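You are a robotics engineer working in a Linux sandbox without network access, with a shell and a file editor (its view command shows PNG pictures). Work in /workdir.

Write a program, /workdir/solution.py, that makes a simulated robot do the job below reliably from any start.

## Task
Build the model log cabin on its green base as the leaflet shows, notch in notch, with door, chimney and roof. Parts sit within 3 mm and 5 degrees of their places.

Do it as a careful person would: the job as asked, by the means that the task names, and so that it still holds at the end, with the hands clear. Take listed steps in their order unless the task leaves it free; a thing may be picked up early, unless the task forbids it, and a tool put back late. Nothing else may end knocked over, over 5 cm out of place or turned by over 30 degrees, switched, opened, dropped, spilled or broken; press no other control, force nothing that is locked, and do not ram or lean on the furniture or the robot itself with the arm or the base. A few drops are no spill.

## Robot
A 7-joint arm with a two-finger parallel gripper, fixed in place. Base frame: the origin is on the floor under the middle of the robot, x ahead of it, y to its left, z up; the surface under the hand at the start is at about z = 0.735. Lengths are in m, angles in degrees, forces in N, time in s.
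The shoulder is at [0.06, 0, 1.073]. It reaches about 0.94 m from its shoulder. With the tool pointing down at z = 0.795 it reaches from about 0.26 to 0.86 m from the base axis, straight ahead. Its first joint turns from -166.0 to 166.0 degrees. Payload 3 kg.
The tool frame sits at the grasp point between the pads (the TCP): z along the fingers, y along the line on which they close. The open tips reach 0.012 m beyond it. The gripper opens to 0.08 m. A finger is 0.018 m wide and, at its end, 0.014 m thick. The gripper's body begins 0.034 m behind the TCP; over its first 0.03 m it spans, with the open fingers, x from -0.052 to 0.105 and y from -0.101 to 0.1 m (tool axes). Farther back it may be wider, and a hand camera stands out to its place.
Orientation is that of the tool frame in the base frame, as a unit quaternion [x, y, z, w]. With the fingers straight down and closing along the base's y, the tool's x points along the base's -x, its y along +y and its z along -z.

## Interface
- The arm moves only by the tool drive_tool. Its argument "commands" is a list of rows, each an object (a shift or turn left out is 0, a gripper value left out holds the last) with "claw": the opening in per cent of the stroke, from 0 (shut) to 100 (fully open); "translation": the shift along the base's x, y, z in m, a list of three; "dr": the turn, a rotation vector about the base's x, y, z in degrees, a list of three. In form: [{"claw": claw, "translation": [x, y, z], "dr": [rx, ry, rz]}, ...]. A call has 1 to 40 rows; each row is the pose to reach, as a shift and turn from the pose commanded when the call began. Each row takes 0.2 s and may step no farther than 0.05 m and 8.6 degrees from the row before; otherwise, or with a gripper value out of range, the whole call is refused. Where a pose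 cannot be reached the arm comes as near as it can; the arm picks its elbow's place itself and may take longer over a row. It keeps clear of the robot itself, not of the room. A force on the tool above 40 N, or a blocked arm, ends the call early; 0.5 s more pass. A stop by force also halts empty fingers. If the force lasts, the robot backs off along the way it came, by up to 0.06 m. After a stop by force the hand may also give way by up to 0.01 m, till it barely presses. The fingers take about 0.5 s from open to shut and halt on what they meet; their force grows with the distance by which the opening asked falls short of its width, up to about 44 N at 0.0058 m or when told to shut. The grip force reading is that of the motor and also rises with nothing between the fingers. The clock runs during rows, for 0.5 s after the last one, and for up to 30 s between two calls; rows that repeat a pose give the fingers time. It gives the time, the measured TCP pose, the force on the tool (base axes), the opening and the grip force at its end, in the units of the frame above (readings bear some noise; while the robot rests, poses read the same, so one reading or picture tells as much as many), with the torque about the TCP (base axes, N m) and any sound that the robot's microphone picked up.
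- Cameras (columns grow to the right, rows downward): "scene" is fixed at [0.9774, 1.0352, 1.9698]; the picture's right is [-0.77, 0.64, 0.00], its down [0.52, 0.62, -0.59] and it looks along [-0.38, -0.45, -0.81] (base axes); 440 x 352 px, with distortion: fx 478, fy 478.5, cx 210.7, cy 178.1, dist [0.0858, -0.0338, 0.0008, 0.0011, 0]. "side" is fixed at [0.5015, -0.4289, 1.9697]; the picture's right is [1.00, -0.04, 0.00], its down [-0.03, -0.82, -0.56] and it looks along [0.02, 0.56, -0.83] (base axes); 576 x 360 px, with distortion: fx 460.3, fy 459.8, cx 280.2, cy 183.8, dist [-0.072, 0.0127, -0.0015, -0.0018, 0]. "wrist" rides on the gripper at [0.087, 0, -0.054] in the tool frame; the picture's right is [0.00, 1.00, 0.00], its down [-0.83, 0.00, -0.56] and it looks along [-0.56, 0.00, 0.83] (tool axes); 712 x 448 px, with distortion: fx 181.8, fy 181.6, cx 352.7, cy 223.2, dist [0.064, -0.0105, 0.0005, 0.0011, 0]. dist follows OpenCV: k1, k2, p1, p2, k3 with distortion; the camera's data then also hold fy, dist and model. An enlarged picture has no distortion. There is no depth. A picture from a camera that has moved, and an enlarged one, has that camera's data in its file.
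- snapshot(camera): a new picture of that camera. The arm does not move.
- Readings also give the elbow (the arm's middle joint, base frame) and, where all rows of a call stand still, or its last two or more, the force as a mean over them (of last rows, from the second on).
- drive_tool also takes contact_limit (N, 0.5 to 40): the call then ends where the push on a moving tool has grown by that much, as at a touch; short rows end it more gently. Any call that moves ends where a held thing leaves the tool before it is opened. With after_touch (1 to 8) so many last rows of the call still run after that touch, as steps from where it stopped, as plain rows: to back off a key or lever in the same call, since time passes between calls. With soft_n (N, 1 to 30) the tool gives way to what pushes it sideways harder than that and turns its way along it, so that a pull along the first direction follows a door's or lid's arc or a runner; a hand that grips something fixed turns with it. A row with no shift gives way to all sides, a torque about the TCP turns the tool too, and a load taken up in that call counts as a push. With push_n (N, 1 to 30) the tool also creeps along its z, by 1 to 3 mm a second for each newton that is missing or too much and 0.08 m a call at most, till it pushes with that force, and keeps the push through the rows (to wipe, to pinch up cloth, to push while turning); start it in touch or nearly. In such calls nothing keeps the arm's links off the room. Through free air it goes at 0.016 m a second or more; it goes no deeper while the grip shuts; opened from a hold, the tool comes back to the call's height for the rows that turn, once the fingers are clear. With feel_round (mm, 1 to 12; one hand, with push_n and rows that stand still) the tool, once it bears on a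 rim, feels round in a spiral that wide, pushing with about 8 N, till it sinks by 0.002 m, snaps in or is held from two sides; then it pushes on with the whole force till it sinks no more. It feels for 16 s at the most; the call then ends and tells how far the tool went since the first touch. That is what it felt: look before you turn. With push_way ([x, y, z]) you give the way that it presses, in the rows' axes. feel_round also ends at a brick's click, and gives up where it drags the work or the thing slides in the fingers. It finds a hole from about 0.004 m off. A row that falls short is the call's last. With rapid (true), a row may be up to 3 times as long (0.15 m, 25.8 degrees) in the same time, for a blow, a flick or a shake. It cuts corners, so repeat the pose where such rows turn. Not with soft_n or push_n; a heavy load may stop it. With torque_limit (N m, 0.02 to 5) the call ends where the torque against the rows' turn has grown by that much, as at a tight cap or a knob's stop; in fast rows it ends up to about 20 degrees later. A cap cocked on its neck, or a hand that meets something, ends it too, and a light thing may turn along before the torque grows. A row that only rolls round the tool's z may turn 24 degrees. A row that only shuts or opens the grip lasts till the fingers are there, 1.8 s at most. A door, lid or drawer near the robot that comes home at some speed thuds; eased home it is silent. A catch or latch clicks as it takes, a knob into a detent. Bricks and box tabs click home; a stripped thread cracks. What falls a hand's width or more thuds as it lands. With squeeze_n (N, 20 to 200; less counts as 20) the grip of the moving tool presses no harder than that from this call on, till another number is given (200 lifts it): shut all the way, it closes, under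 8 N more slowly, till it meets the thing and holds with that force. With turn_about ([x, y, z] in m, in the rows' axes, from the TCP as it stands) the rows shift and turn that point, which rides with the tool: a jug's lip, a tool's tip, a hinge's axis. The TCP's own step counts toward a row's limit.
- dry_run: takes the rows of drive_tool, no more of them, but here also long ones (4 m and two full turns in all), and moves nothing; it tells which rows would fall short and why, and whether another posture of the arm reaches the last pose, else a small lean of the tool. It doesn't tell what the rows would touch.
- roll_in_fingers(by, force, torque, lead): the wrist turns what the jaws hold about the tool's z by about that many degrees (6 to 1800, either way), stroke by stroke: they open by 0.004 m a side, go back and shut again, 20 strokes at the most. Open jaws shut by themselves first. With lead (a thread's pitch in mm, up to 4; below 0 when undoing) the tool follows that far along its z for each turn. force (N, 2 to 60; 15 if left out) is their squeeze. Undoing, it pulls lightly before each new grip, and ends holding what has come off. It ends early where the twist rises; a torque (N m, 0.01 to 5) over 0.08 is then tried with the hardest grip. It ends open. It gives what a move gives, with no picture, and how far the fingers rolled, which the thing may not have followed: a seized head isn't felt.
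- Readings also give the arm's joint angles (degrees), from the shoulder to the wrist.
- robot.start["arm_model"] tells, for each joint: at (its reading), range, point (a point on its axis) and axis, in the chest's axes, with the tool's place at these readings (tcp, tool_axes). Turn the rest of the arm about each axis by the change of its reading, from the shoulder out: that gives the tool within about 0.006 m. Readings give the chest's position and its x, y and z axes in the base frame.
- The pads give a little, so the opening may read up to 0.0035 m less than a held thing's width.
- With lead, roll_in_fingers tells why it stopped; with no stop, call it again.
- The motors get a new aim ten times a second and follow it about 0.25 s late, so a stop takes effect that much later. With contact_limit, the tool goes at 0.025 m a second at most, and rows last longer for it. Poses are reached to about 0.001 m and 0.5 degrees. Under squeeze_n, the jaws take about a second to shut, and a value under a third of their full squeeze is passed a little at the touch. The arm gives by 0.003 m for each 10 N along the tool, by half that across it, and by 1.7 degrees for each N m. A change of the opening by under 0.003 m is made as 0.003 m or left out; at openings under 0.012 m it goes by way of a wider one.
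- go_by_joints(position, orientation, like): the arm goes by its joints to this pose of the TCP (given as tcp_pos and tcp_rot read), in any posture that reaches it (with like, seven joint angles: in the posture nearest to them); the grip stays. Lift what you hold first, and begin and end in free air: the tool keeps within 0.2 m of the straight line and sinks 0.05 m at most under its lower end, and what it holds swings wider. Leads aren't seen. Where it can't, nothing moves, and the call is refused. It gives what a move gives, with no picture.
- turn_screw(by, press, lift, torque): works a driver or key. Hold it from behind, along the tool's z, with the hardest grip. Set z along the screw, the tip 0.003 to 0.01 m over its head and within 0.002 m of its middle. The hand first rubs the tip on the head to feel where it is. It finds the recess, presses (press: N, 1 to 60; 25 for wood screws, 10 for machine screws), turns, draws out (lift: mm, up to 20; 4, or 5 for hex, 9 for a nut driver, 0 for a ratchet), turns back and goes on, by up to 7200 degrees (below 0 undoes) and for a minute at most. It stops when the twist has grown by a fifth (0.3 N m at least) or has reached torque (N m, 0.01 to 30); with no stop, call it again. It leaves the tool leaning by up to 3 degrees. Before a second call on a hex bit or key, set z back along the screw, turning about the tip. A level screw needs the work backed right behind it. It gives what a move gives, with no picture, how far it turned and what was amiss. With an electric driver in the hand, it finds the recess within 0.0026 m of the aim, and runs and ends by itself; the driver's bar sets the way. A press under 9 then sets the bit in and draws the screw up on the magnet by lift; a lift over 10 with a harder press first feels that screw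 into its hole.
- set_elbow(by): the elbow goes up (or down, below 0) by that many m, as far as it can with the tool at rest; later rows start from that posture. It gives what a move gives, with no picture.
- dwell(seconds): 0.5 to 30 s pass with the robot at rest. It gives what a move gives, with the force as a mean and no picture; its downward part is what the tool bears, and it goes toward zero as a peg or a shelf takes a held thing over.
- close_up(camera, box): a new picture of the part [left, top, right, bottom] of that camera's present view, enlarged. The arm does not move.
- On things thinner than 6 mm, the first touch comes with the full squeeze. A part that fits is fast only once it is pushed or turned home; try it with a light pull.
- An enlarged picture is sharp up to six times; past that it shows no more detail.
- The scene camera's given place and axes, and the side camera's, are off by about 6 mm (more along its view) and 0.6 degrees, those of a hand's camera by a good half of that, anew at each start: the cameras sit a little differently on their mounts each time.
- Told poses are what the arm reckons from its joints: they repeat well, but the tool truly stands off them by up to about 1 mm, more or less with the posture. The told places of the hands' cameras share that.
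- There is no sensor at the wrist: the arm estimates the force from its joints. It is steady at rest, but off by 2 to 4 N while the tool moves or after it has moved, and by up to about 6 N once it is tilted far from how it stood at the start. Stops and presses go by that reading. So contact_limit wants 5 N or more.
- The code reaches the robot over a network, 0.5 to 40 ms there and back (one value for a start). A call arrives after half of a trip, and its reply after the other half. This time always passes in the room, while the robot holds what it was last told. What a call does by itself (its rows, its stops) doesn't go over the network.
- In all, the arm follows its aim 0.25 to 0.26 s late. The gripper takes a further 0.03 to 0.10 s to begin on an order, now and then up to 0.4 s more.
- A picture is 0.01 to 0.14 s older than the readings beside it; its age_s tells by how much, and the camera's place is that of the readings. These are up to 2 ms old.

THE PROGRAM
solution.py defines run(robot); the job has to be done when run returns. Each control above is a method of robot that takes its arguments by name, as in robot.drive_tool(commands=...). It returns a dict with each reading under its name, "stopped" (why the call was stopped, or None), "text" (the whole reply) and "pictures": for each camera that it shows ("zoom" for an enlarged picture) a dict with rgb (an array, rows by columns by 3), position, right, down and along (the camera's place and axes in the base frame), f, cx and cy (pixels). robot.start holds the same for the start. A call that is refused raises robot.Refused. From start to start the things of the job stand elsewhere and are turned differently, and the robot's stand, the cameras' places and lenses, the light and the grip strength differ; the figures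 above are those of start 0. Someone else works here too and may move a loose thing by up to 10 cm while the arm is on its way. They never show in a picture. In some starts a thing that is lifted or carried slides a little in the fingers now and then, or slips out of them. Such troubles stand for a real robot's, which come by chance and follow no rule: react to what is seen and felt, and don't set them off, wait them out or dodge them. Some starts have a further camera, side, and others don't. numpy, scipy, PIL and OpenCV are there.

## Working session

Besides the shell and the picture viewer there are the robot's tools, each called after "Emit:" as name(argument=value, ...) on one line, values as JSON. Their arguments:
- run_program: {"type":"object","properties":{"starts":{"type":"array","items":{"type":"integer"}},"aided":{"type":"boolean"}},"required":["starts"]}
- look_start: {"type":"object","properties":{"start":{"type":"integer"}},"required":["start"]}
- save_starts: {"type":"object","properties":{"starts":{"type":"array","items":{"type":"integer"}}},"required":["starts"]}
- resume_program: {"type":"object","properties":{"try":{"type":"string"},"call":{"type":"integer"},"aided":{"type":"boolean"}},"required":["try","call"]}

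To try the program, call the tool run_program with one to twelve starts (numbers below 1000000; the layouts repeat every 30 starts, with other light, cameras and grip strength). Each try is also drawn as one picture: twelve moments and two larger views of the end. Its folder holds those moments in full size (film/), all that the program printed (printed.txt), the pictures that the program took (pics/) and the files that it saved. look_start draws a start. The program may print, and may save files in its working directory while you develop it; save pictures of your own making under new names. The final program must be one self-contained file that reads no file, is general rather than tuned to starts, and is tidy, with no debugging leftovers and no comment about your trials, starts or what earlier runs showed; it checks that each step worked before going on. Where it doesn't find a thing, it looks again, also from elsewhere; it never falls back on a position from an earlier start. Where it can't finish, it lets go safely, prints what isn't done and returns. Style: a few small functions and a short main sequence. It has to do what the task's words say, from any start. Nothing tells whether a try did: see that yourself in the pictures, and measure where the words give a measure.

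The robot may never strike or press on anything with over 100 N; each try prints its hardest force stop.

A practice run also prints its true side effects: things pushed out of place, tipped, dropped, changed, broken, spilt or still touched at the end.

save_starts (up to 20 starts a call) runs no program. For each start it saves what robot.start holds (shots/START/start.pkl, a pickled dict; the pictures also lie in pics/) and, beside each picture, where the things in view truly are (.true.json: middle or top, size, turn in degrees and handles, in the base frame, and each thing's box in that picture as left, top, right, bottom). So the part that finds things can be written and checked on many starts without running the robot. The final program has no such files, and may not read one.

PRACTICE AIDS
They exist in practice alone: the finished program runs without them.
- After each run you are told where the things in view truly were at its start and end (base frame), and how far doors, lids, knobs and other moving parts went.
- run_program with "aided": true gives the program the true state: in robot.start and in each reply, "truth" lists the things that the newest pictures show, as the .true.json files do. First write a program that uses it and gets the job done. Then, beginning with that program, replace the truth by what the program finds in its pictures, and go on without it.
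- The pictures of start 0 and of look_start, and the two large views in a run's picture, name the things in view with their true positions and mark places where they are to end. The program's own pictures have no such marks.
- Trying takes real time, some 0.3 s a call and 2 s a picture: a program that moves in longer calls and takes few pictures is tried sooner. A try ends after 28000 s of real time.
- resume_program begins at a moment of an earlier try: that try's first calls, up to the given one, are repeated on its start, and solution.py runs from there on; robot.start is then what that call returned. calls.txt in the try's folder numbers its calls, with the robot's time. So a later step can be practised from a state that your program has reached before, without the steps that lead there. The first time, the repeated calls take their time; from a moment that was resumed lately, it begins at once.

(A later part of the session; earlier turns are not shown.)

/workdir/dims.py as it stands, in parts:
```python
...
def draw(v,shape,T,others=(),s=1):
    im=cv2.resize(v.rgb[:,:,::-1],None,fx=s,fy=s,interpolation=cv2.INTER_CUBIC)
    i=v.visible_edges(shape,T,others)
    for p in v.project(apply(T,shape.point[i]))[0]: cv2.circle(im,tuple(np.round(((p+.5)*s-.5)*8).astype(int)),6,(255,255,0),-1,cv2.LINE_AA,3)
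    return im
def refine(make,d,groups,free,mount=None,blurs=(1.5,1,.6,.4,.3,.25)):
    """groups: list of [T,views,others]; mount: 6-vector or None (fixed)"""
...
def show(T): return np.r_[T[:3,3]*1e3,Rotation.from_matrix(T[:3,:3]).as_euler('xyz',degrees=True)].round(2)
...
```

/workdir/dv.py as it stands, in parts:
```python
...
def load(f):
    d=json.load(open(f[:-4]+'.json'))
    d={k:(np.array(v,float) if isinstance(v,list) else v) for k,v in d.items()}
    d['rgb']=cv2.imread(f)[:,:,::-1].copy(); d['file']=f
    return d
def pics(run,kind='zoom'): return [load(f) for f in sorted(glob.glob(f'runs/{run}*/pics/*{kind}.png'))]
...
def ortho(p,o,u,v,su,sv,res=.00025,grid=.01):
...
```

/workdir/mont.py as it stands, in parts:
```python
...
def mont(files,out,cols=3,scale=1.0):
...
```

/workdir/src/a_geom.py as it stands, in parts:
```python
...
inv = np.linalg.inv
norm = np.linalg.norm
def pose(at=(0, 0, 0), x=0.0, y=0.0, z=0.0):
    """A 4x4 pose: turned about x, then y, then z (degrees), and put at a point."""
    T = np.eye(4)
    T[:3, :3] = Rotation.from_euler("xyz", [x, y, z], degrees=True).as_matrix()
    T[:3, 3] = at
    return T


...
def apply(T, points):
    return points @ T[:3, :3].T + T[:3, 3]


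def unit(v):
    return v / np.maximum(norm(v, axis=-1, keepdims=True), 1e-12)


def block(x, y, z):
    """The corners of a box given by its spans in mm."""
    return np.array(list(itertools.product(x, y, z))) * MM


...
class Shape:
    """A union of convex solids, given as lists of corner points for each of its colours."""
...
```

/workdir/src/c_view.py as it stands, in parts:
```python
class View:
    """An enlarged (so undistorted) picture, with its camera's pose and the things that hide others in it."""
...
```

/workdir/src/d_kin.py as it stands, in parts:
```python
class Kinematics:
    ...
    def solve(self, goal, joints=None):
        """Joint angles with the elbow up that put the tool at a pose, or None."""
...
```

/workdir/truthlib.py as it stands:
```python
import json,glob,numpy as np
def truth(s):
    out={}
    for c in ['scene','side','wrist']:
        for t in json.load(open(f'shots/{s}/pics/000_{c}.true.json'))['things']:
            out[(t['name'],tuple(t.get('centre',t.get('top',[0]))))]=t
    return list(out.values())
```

View /workdir/tmp/m.png

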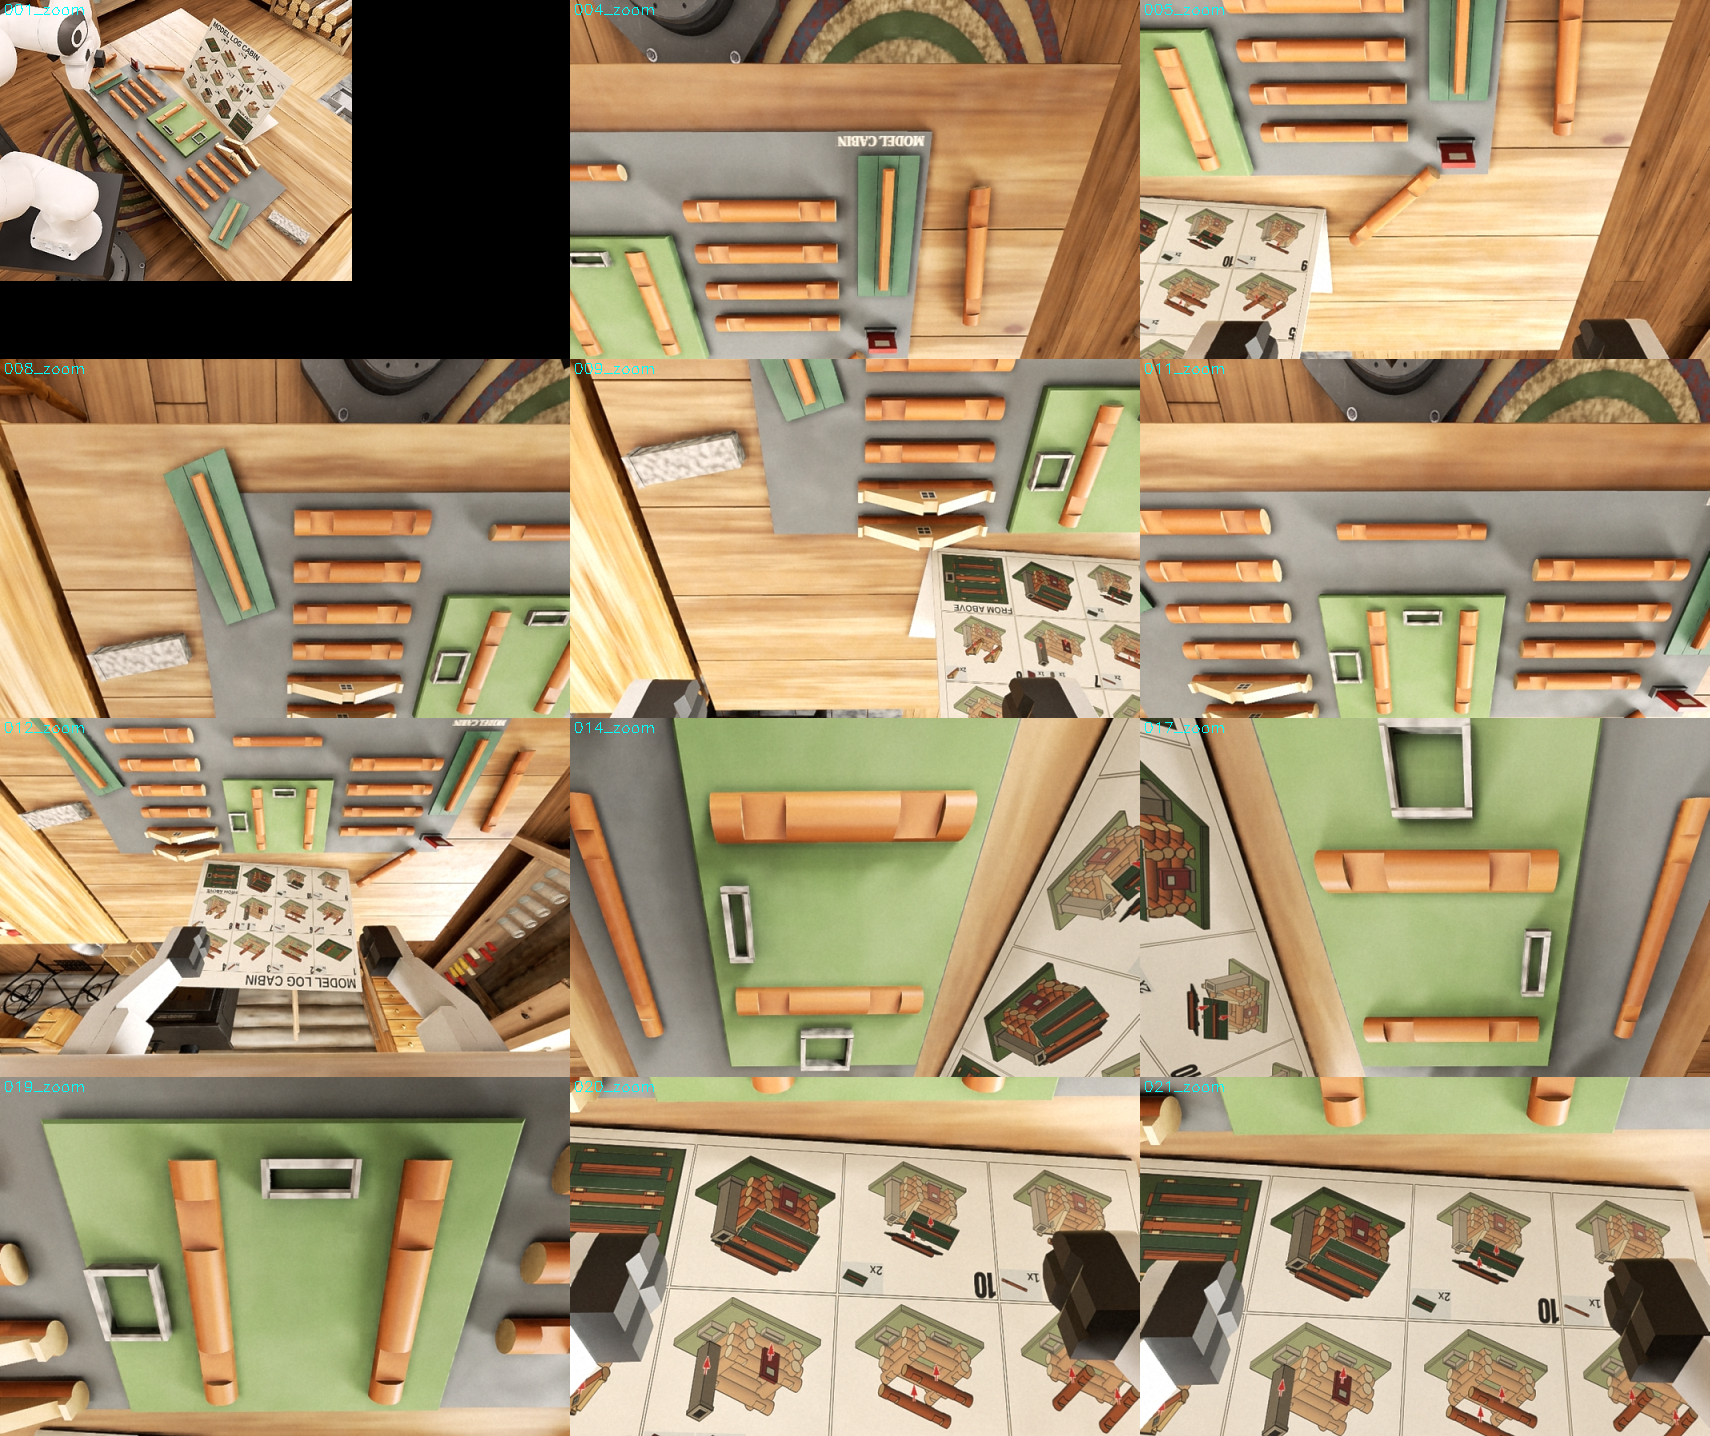

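```bash
cd /workdir && cat > t6.py <<'E'
exec(open('dims.py').read())
from truthlib import truth
import sys
ims=[]
for s in (0,1,7,10,12,16,18,22,24,26):
    P=pics(f'010_start{s}/'[:-1]+'') if 0 else [load(f) for f in sorted(glob.glob(f'runs/010_start{s}/pics/*zoom.png'))]
    b=[t for t in truth(s) if 'base' in t['name']][0]
    B=pose((*b['centre'][:2],.755),z=b['yaw'])@pose((-.0135,0,0))
    acc=np.zeros((300,700,3)); w=np.zeros((300,700,1))
    best=np.full((300,700),9.)
    for p in P[1:7]:
        o=ortho(p,B[:3,3],B[:3,0],B[:3,1],.7,.3,.002,0)[:300,:700]
        X=apply(B,np.dstack([*np.meshgrid(np.arange(700)*.002-.7,.3-np.arange(300)*.002),np.zeros((300,700))]))
        d=norm((X-p['position'])[...,:2],axis=2)-p['f']*1e-5; ok=(o.sum(2)>0)&(d<best)
        ok&=cv2.erode((o.sum(2)>0).astype(np.uint8),np.ones((3,3)))>0
        acc[ok]=o[ok]; best[ok]=d[ok]
    o=acc.astype(np.uint8); lab=cv2.cvtColor(o,cv2.COLOR_BGR2Lab)
    a=np.clip((lab[...,1].astype(float)-128)*4+100,0,255).astype(np.uint8)
    ims+= [o,cv2.cvtColor(a,cv2.COLOR_GRAY2BGR)]
mont(ims[:10],'tmp/m.png',2); mont(ims[10:],'tmp/m2.png',2)
E
python3 t6.py
```

```text
(no output)
```

View /workdir/tmp/m.png

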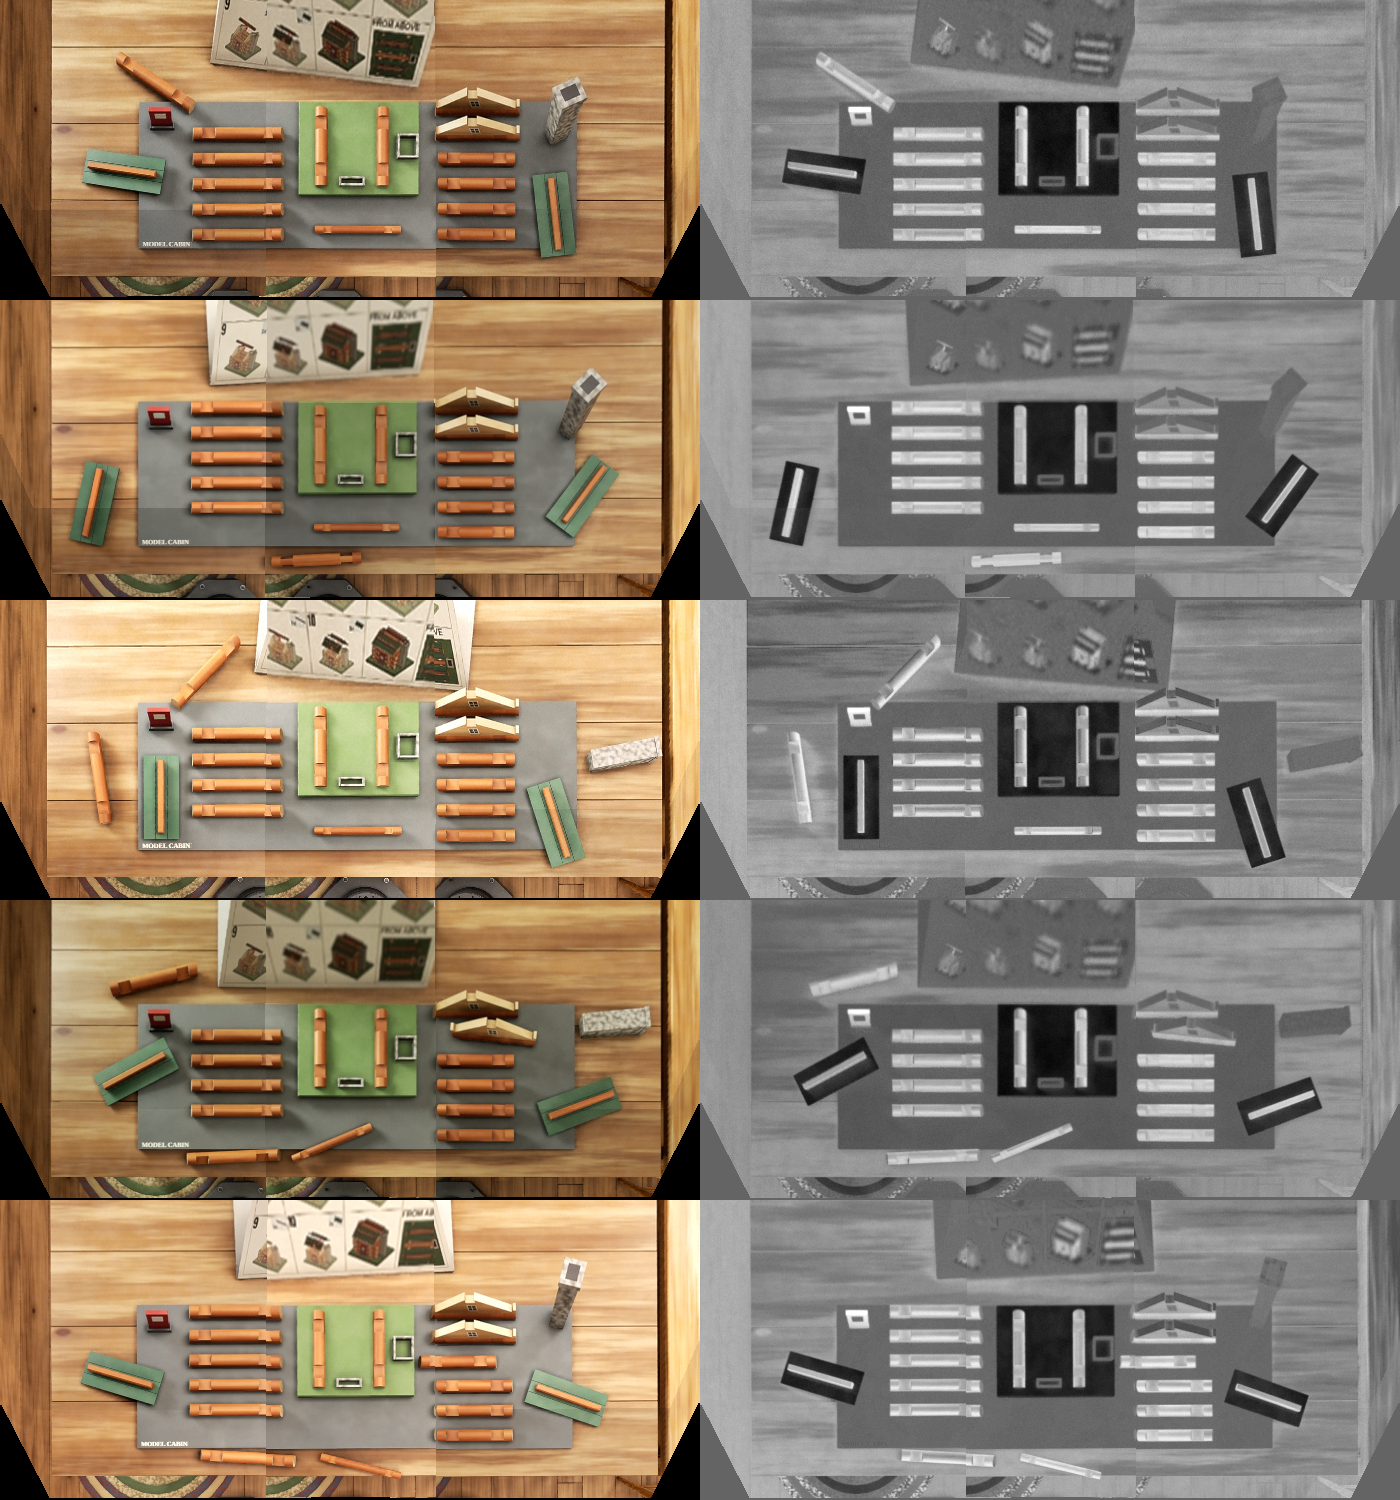

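View /workdir/tmp/m2.png

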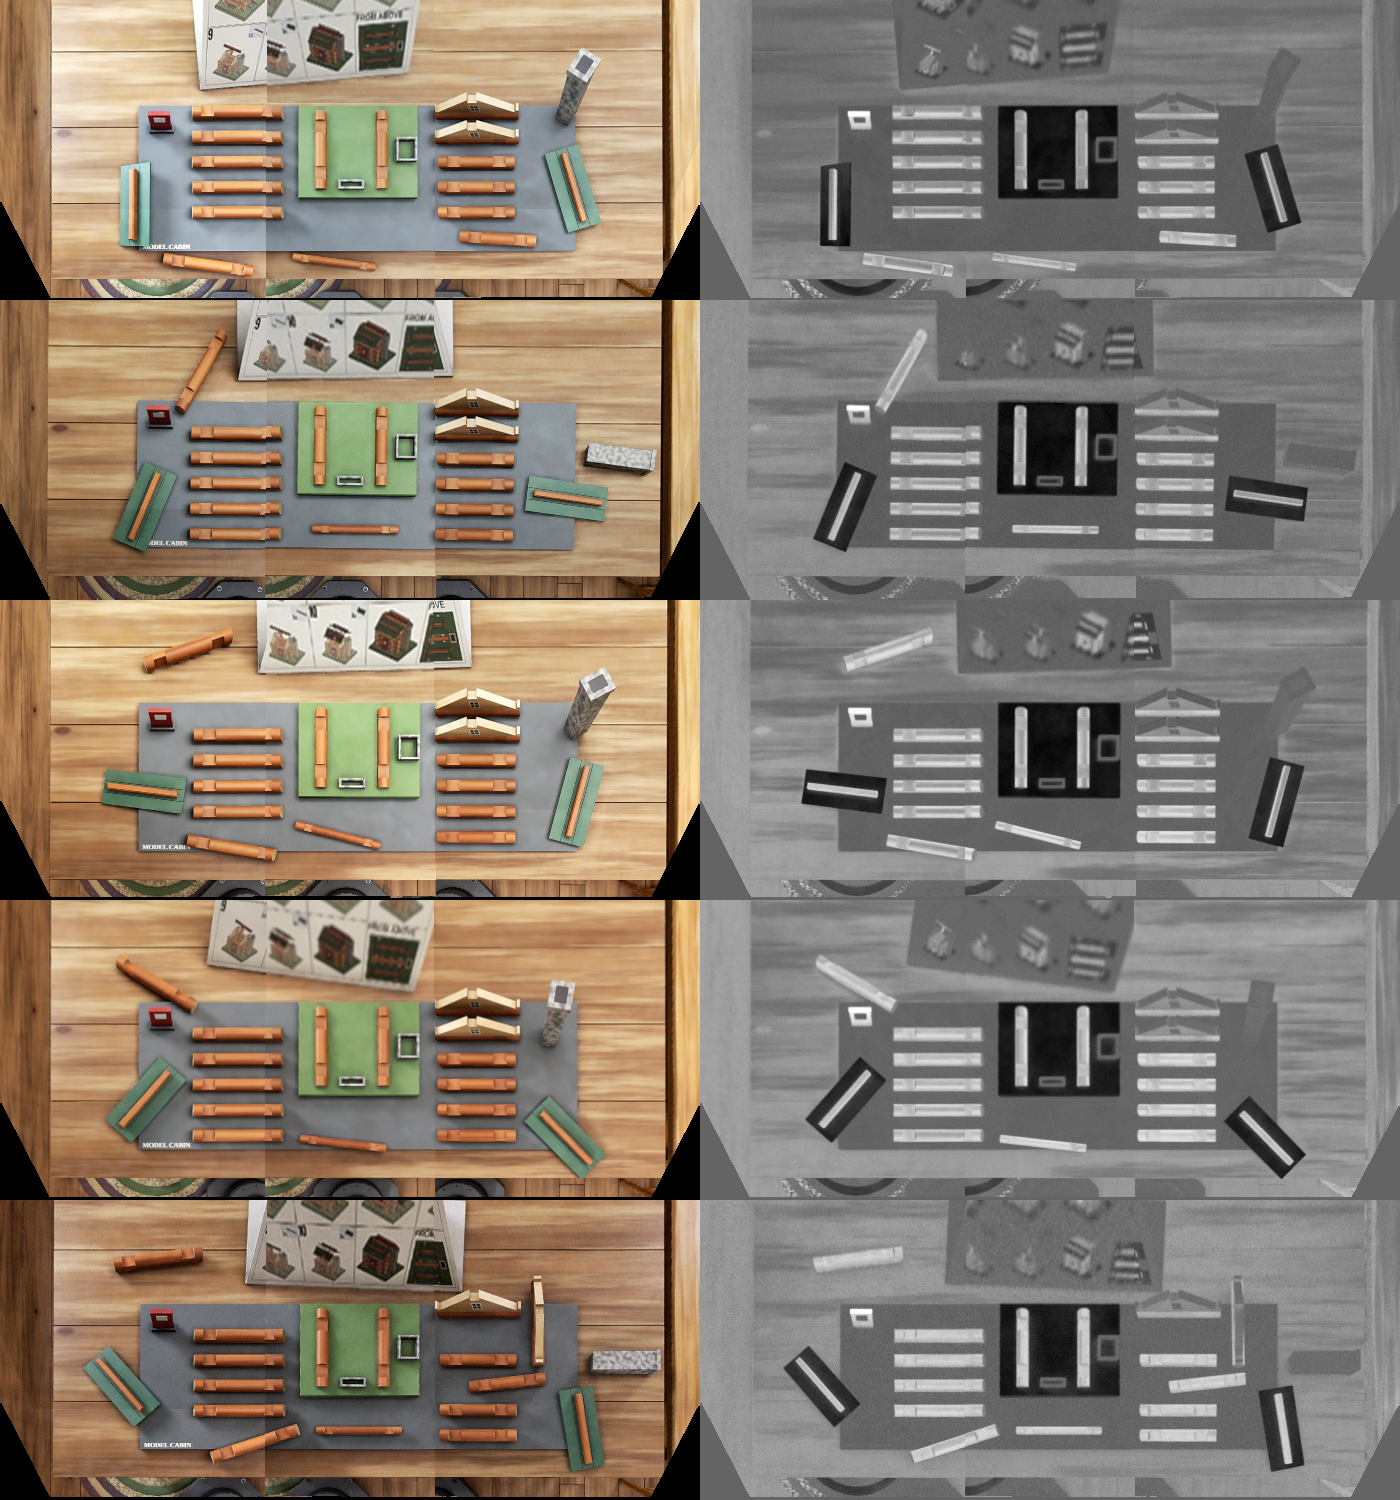

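```bash
cd /workdir
cat > t7.py <<'E'
exec(open('dims.py').read())
from truthlib import truth
s=16
P=[load(f) for f in sorted(glob.glob(f'runs/010_start{s}/pics/*zoom.png'))]
mont([P[i]['rgb'][:,:,::-1] for i in (2,4,6,0)],'tmp/m.png',2,1.2)
E
python3 t7.py
```

```text
(no output)
```

View /workdir/tmp/m.png

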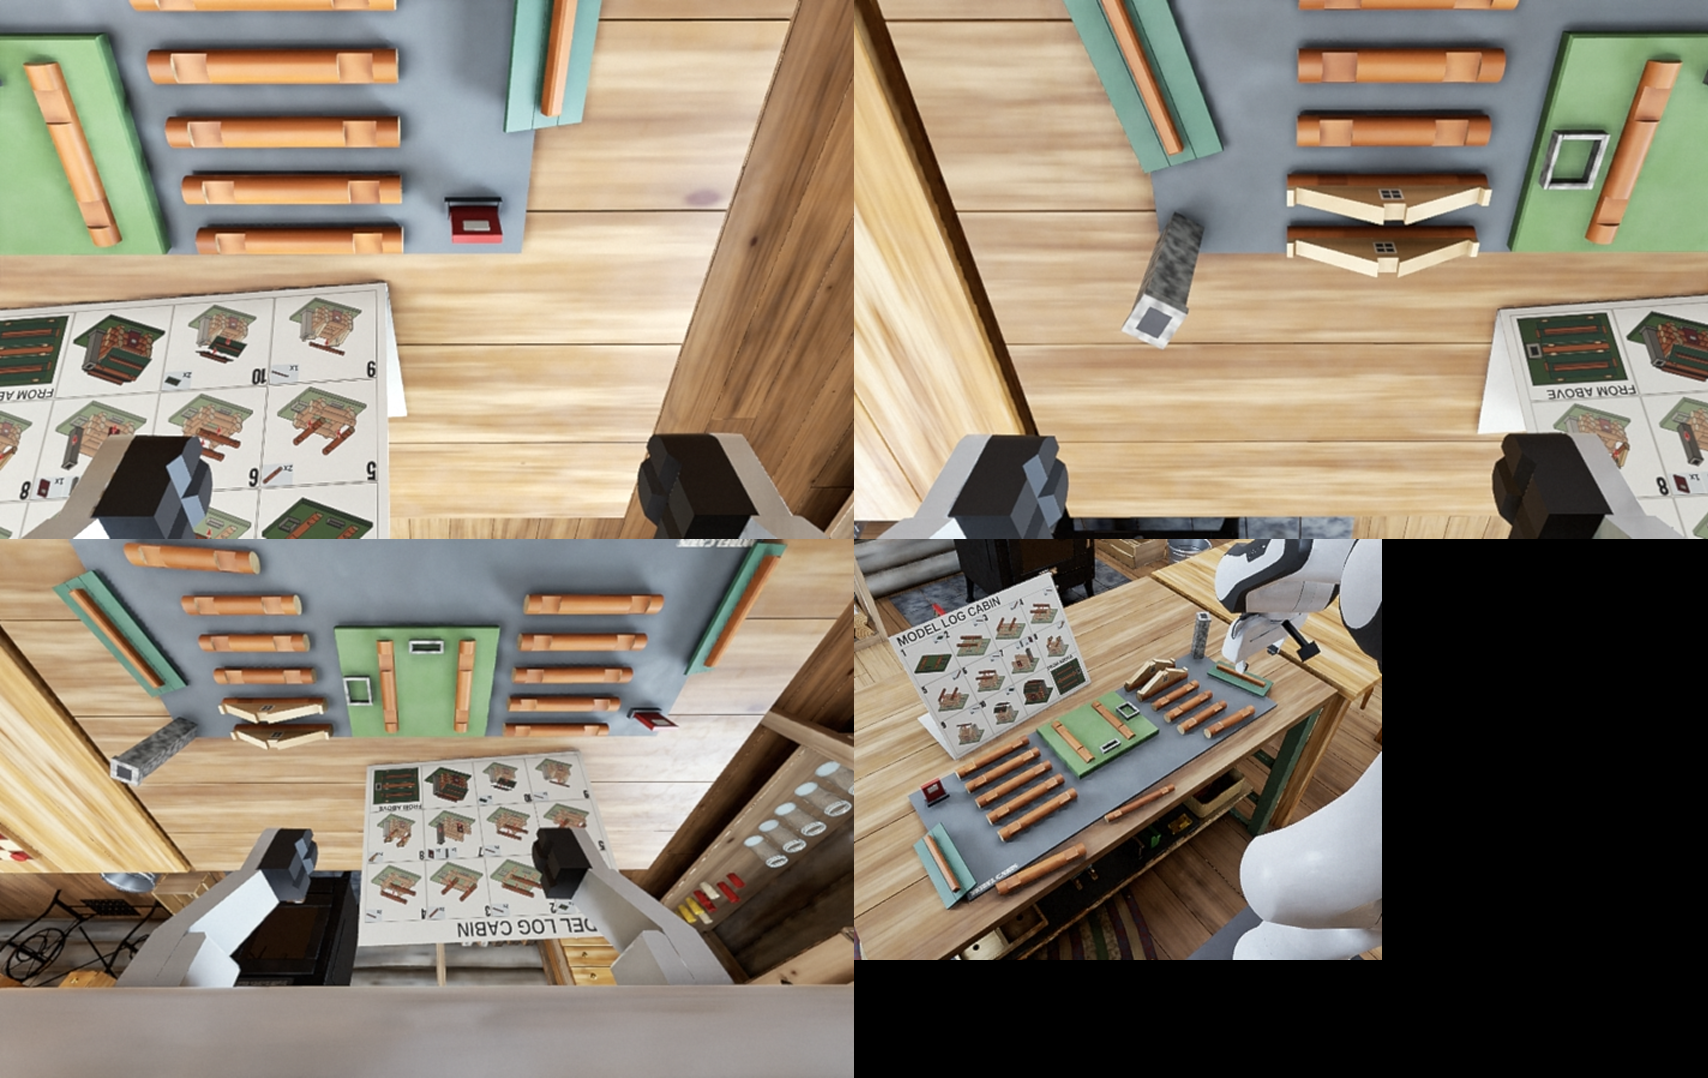

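```bash
cd /workdir && cat > t7.py <<'E'
exec(open('dims.py').read())
from truthlib import truth
s=16
P=[load(f) for f in sorted(glob.glob(f'runs/010_start{s}/pics/*zoom.png'))]
V=[View(p) for p in P]
b=[t for t in truth(s) if 'base' in t['name']][0]
B=pose((*b['centre'][:2],.762),z=b['yaw'])@pose((-.0135,0,0))
def tri(obs):
    A=np.zeros((3,3));b=np.zeros(3)
    for v,(x,y) in obs:
        r=unit(v.T[:3,:3]@np.r_[(np.array([x%855,y%539])/1.2-v.centre)/v.f,1]); M=np.eye(3)-np.outer(r,r); A+=M; b+=M@v.T[:3,3]
    return apply(inv(B),np.linalg.solve(A,b))
a=tri([(V[2],(389,284)),(V[6],(590,751)),(V[0],(957,762))]); b=tri([(V[4],(1499,308)),(V[6],(366,767)),(V[0],(1092,683))]); c=tri([(V[6],(357,945)),(V[0],(1052,573))])
print(a,b,c,norm(a-b),norm(c-b),np.degrees(np.arcsin((c-b)[2]/norm(c-b))))
def leaf(d): return Shape([block((-d['w'],d['w']),(0,3),(0,d['h']))])
yaw=np.degrees(np.arctan2(*(b-a)[[1,0]]))
T=B@pose((a+b)/2,z=yaw)@pose(x=-20)
d=dict(w=norm(a-b)*500,h=norm(c-b)*1e3)
G=[[T,[V[i] for i in (0,2,4,6)],()]]
sh=refine(leaf,d,G,[],None,blurs=(8,6,4,3,2))
sh=refine(leaf,d,G,['w','h'],None,blurs=(3,2,2,1.5,1)); print(show(inv(B)@G[0][0]))
mont([draw(v,sh,G[0][0]) for v in G[0][1]],'tmp/m.png',2)
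E
python3 t7.py
```

```text
[-0.30180994  0.11893816 -0.00089701] [ 0.12224641  0.16670908 -0.01580969] [0.10826344 0.30889343 0.24608396] 0.4269991036726965 0.2983290009584147 61.38630570432683
support 0.579 {}
support 0.455 {'w': 211.05, 'h': 301.08}
[-92.31 133.64   4.36 -28.32   1.07   7.99]
```

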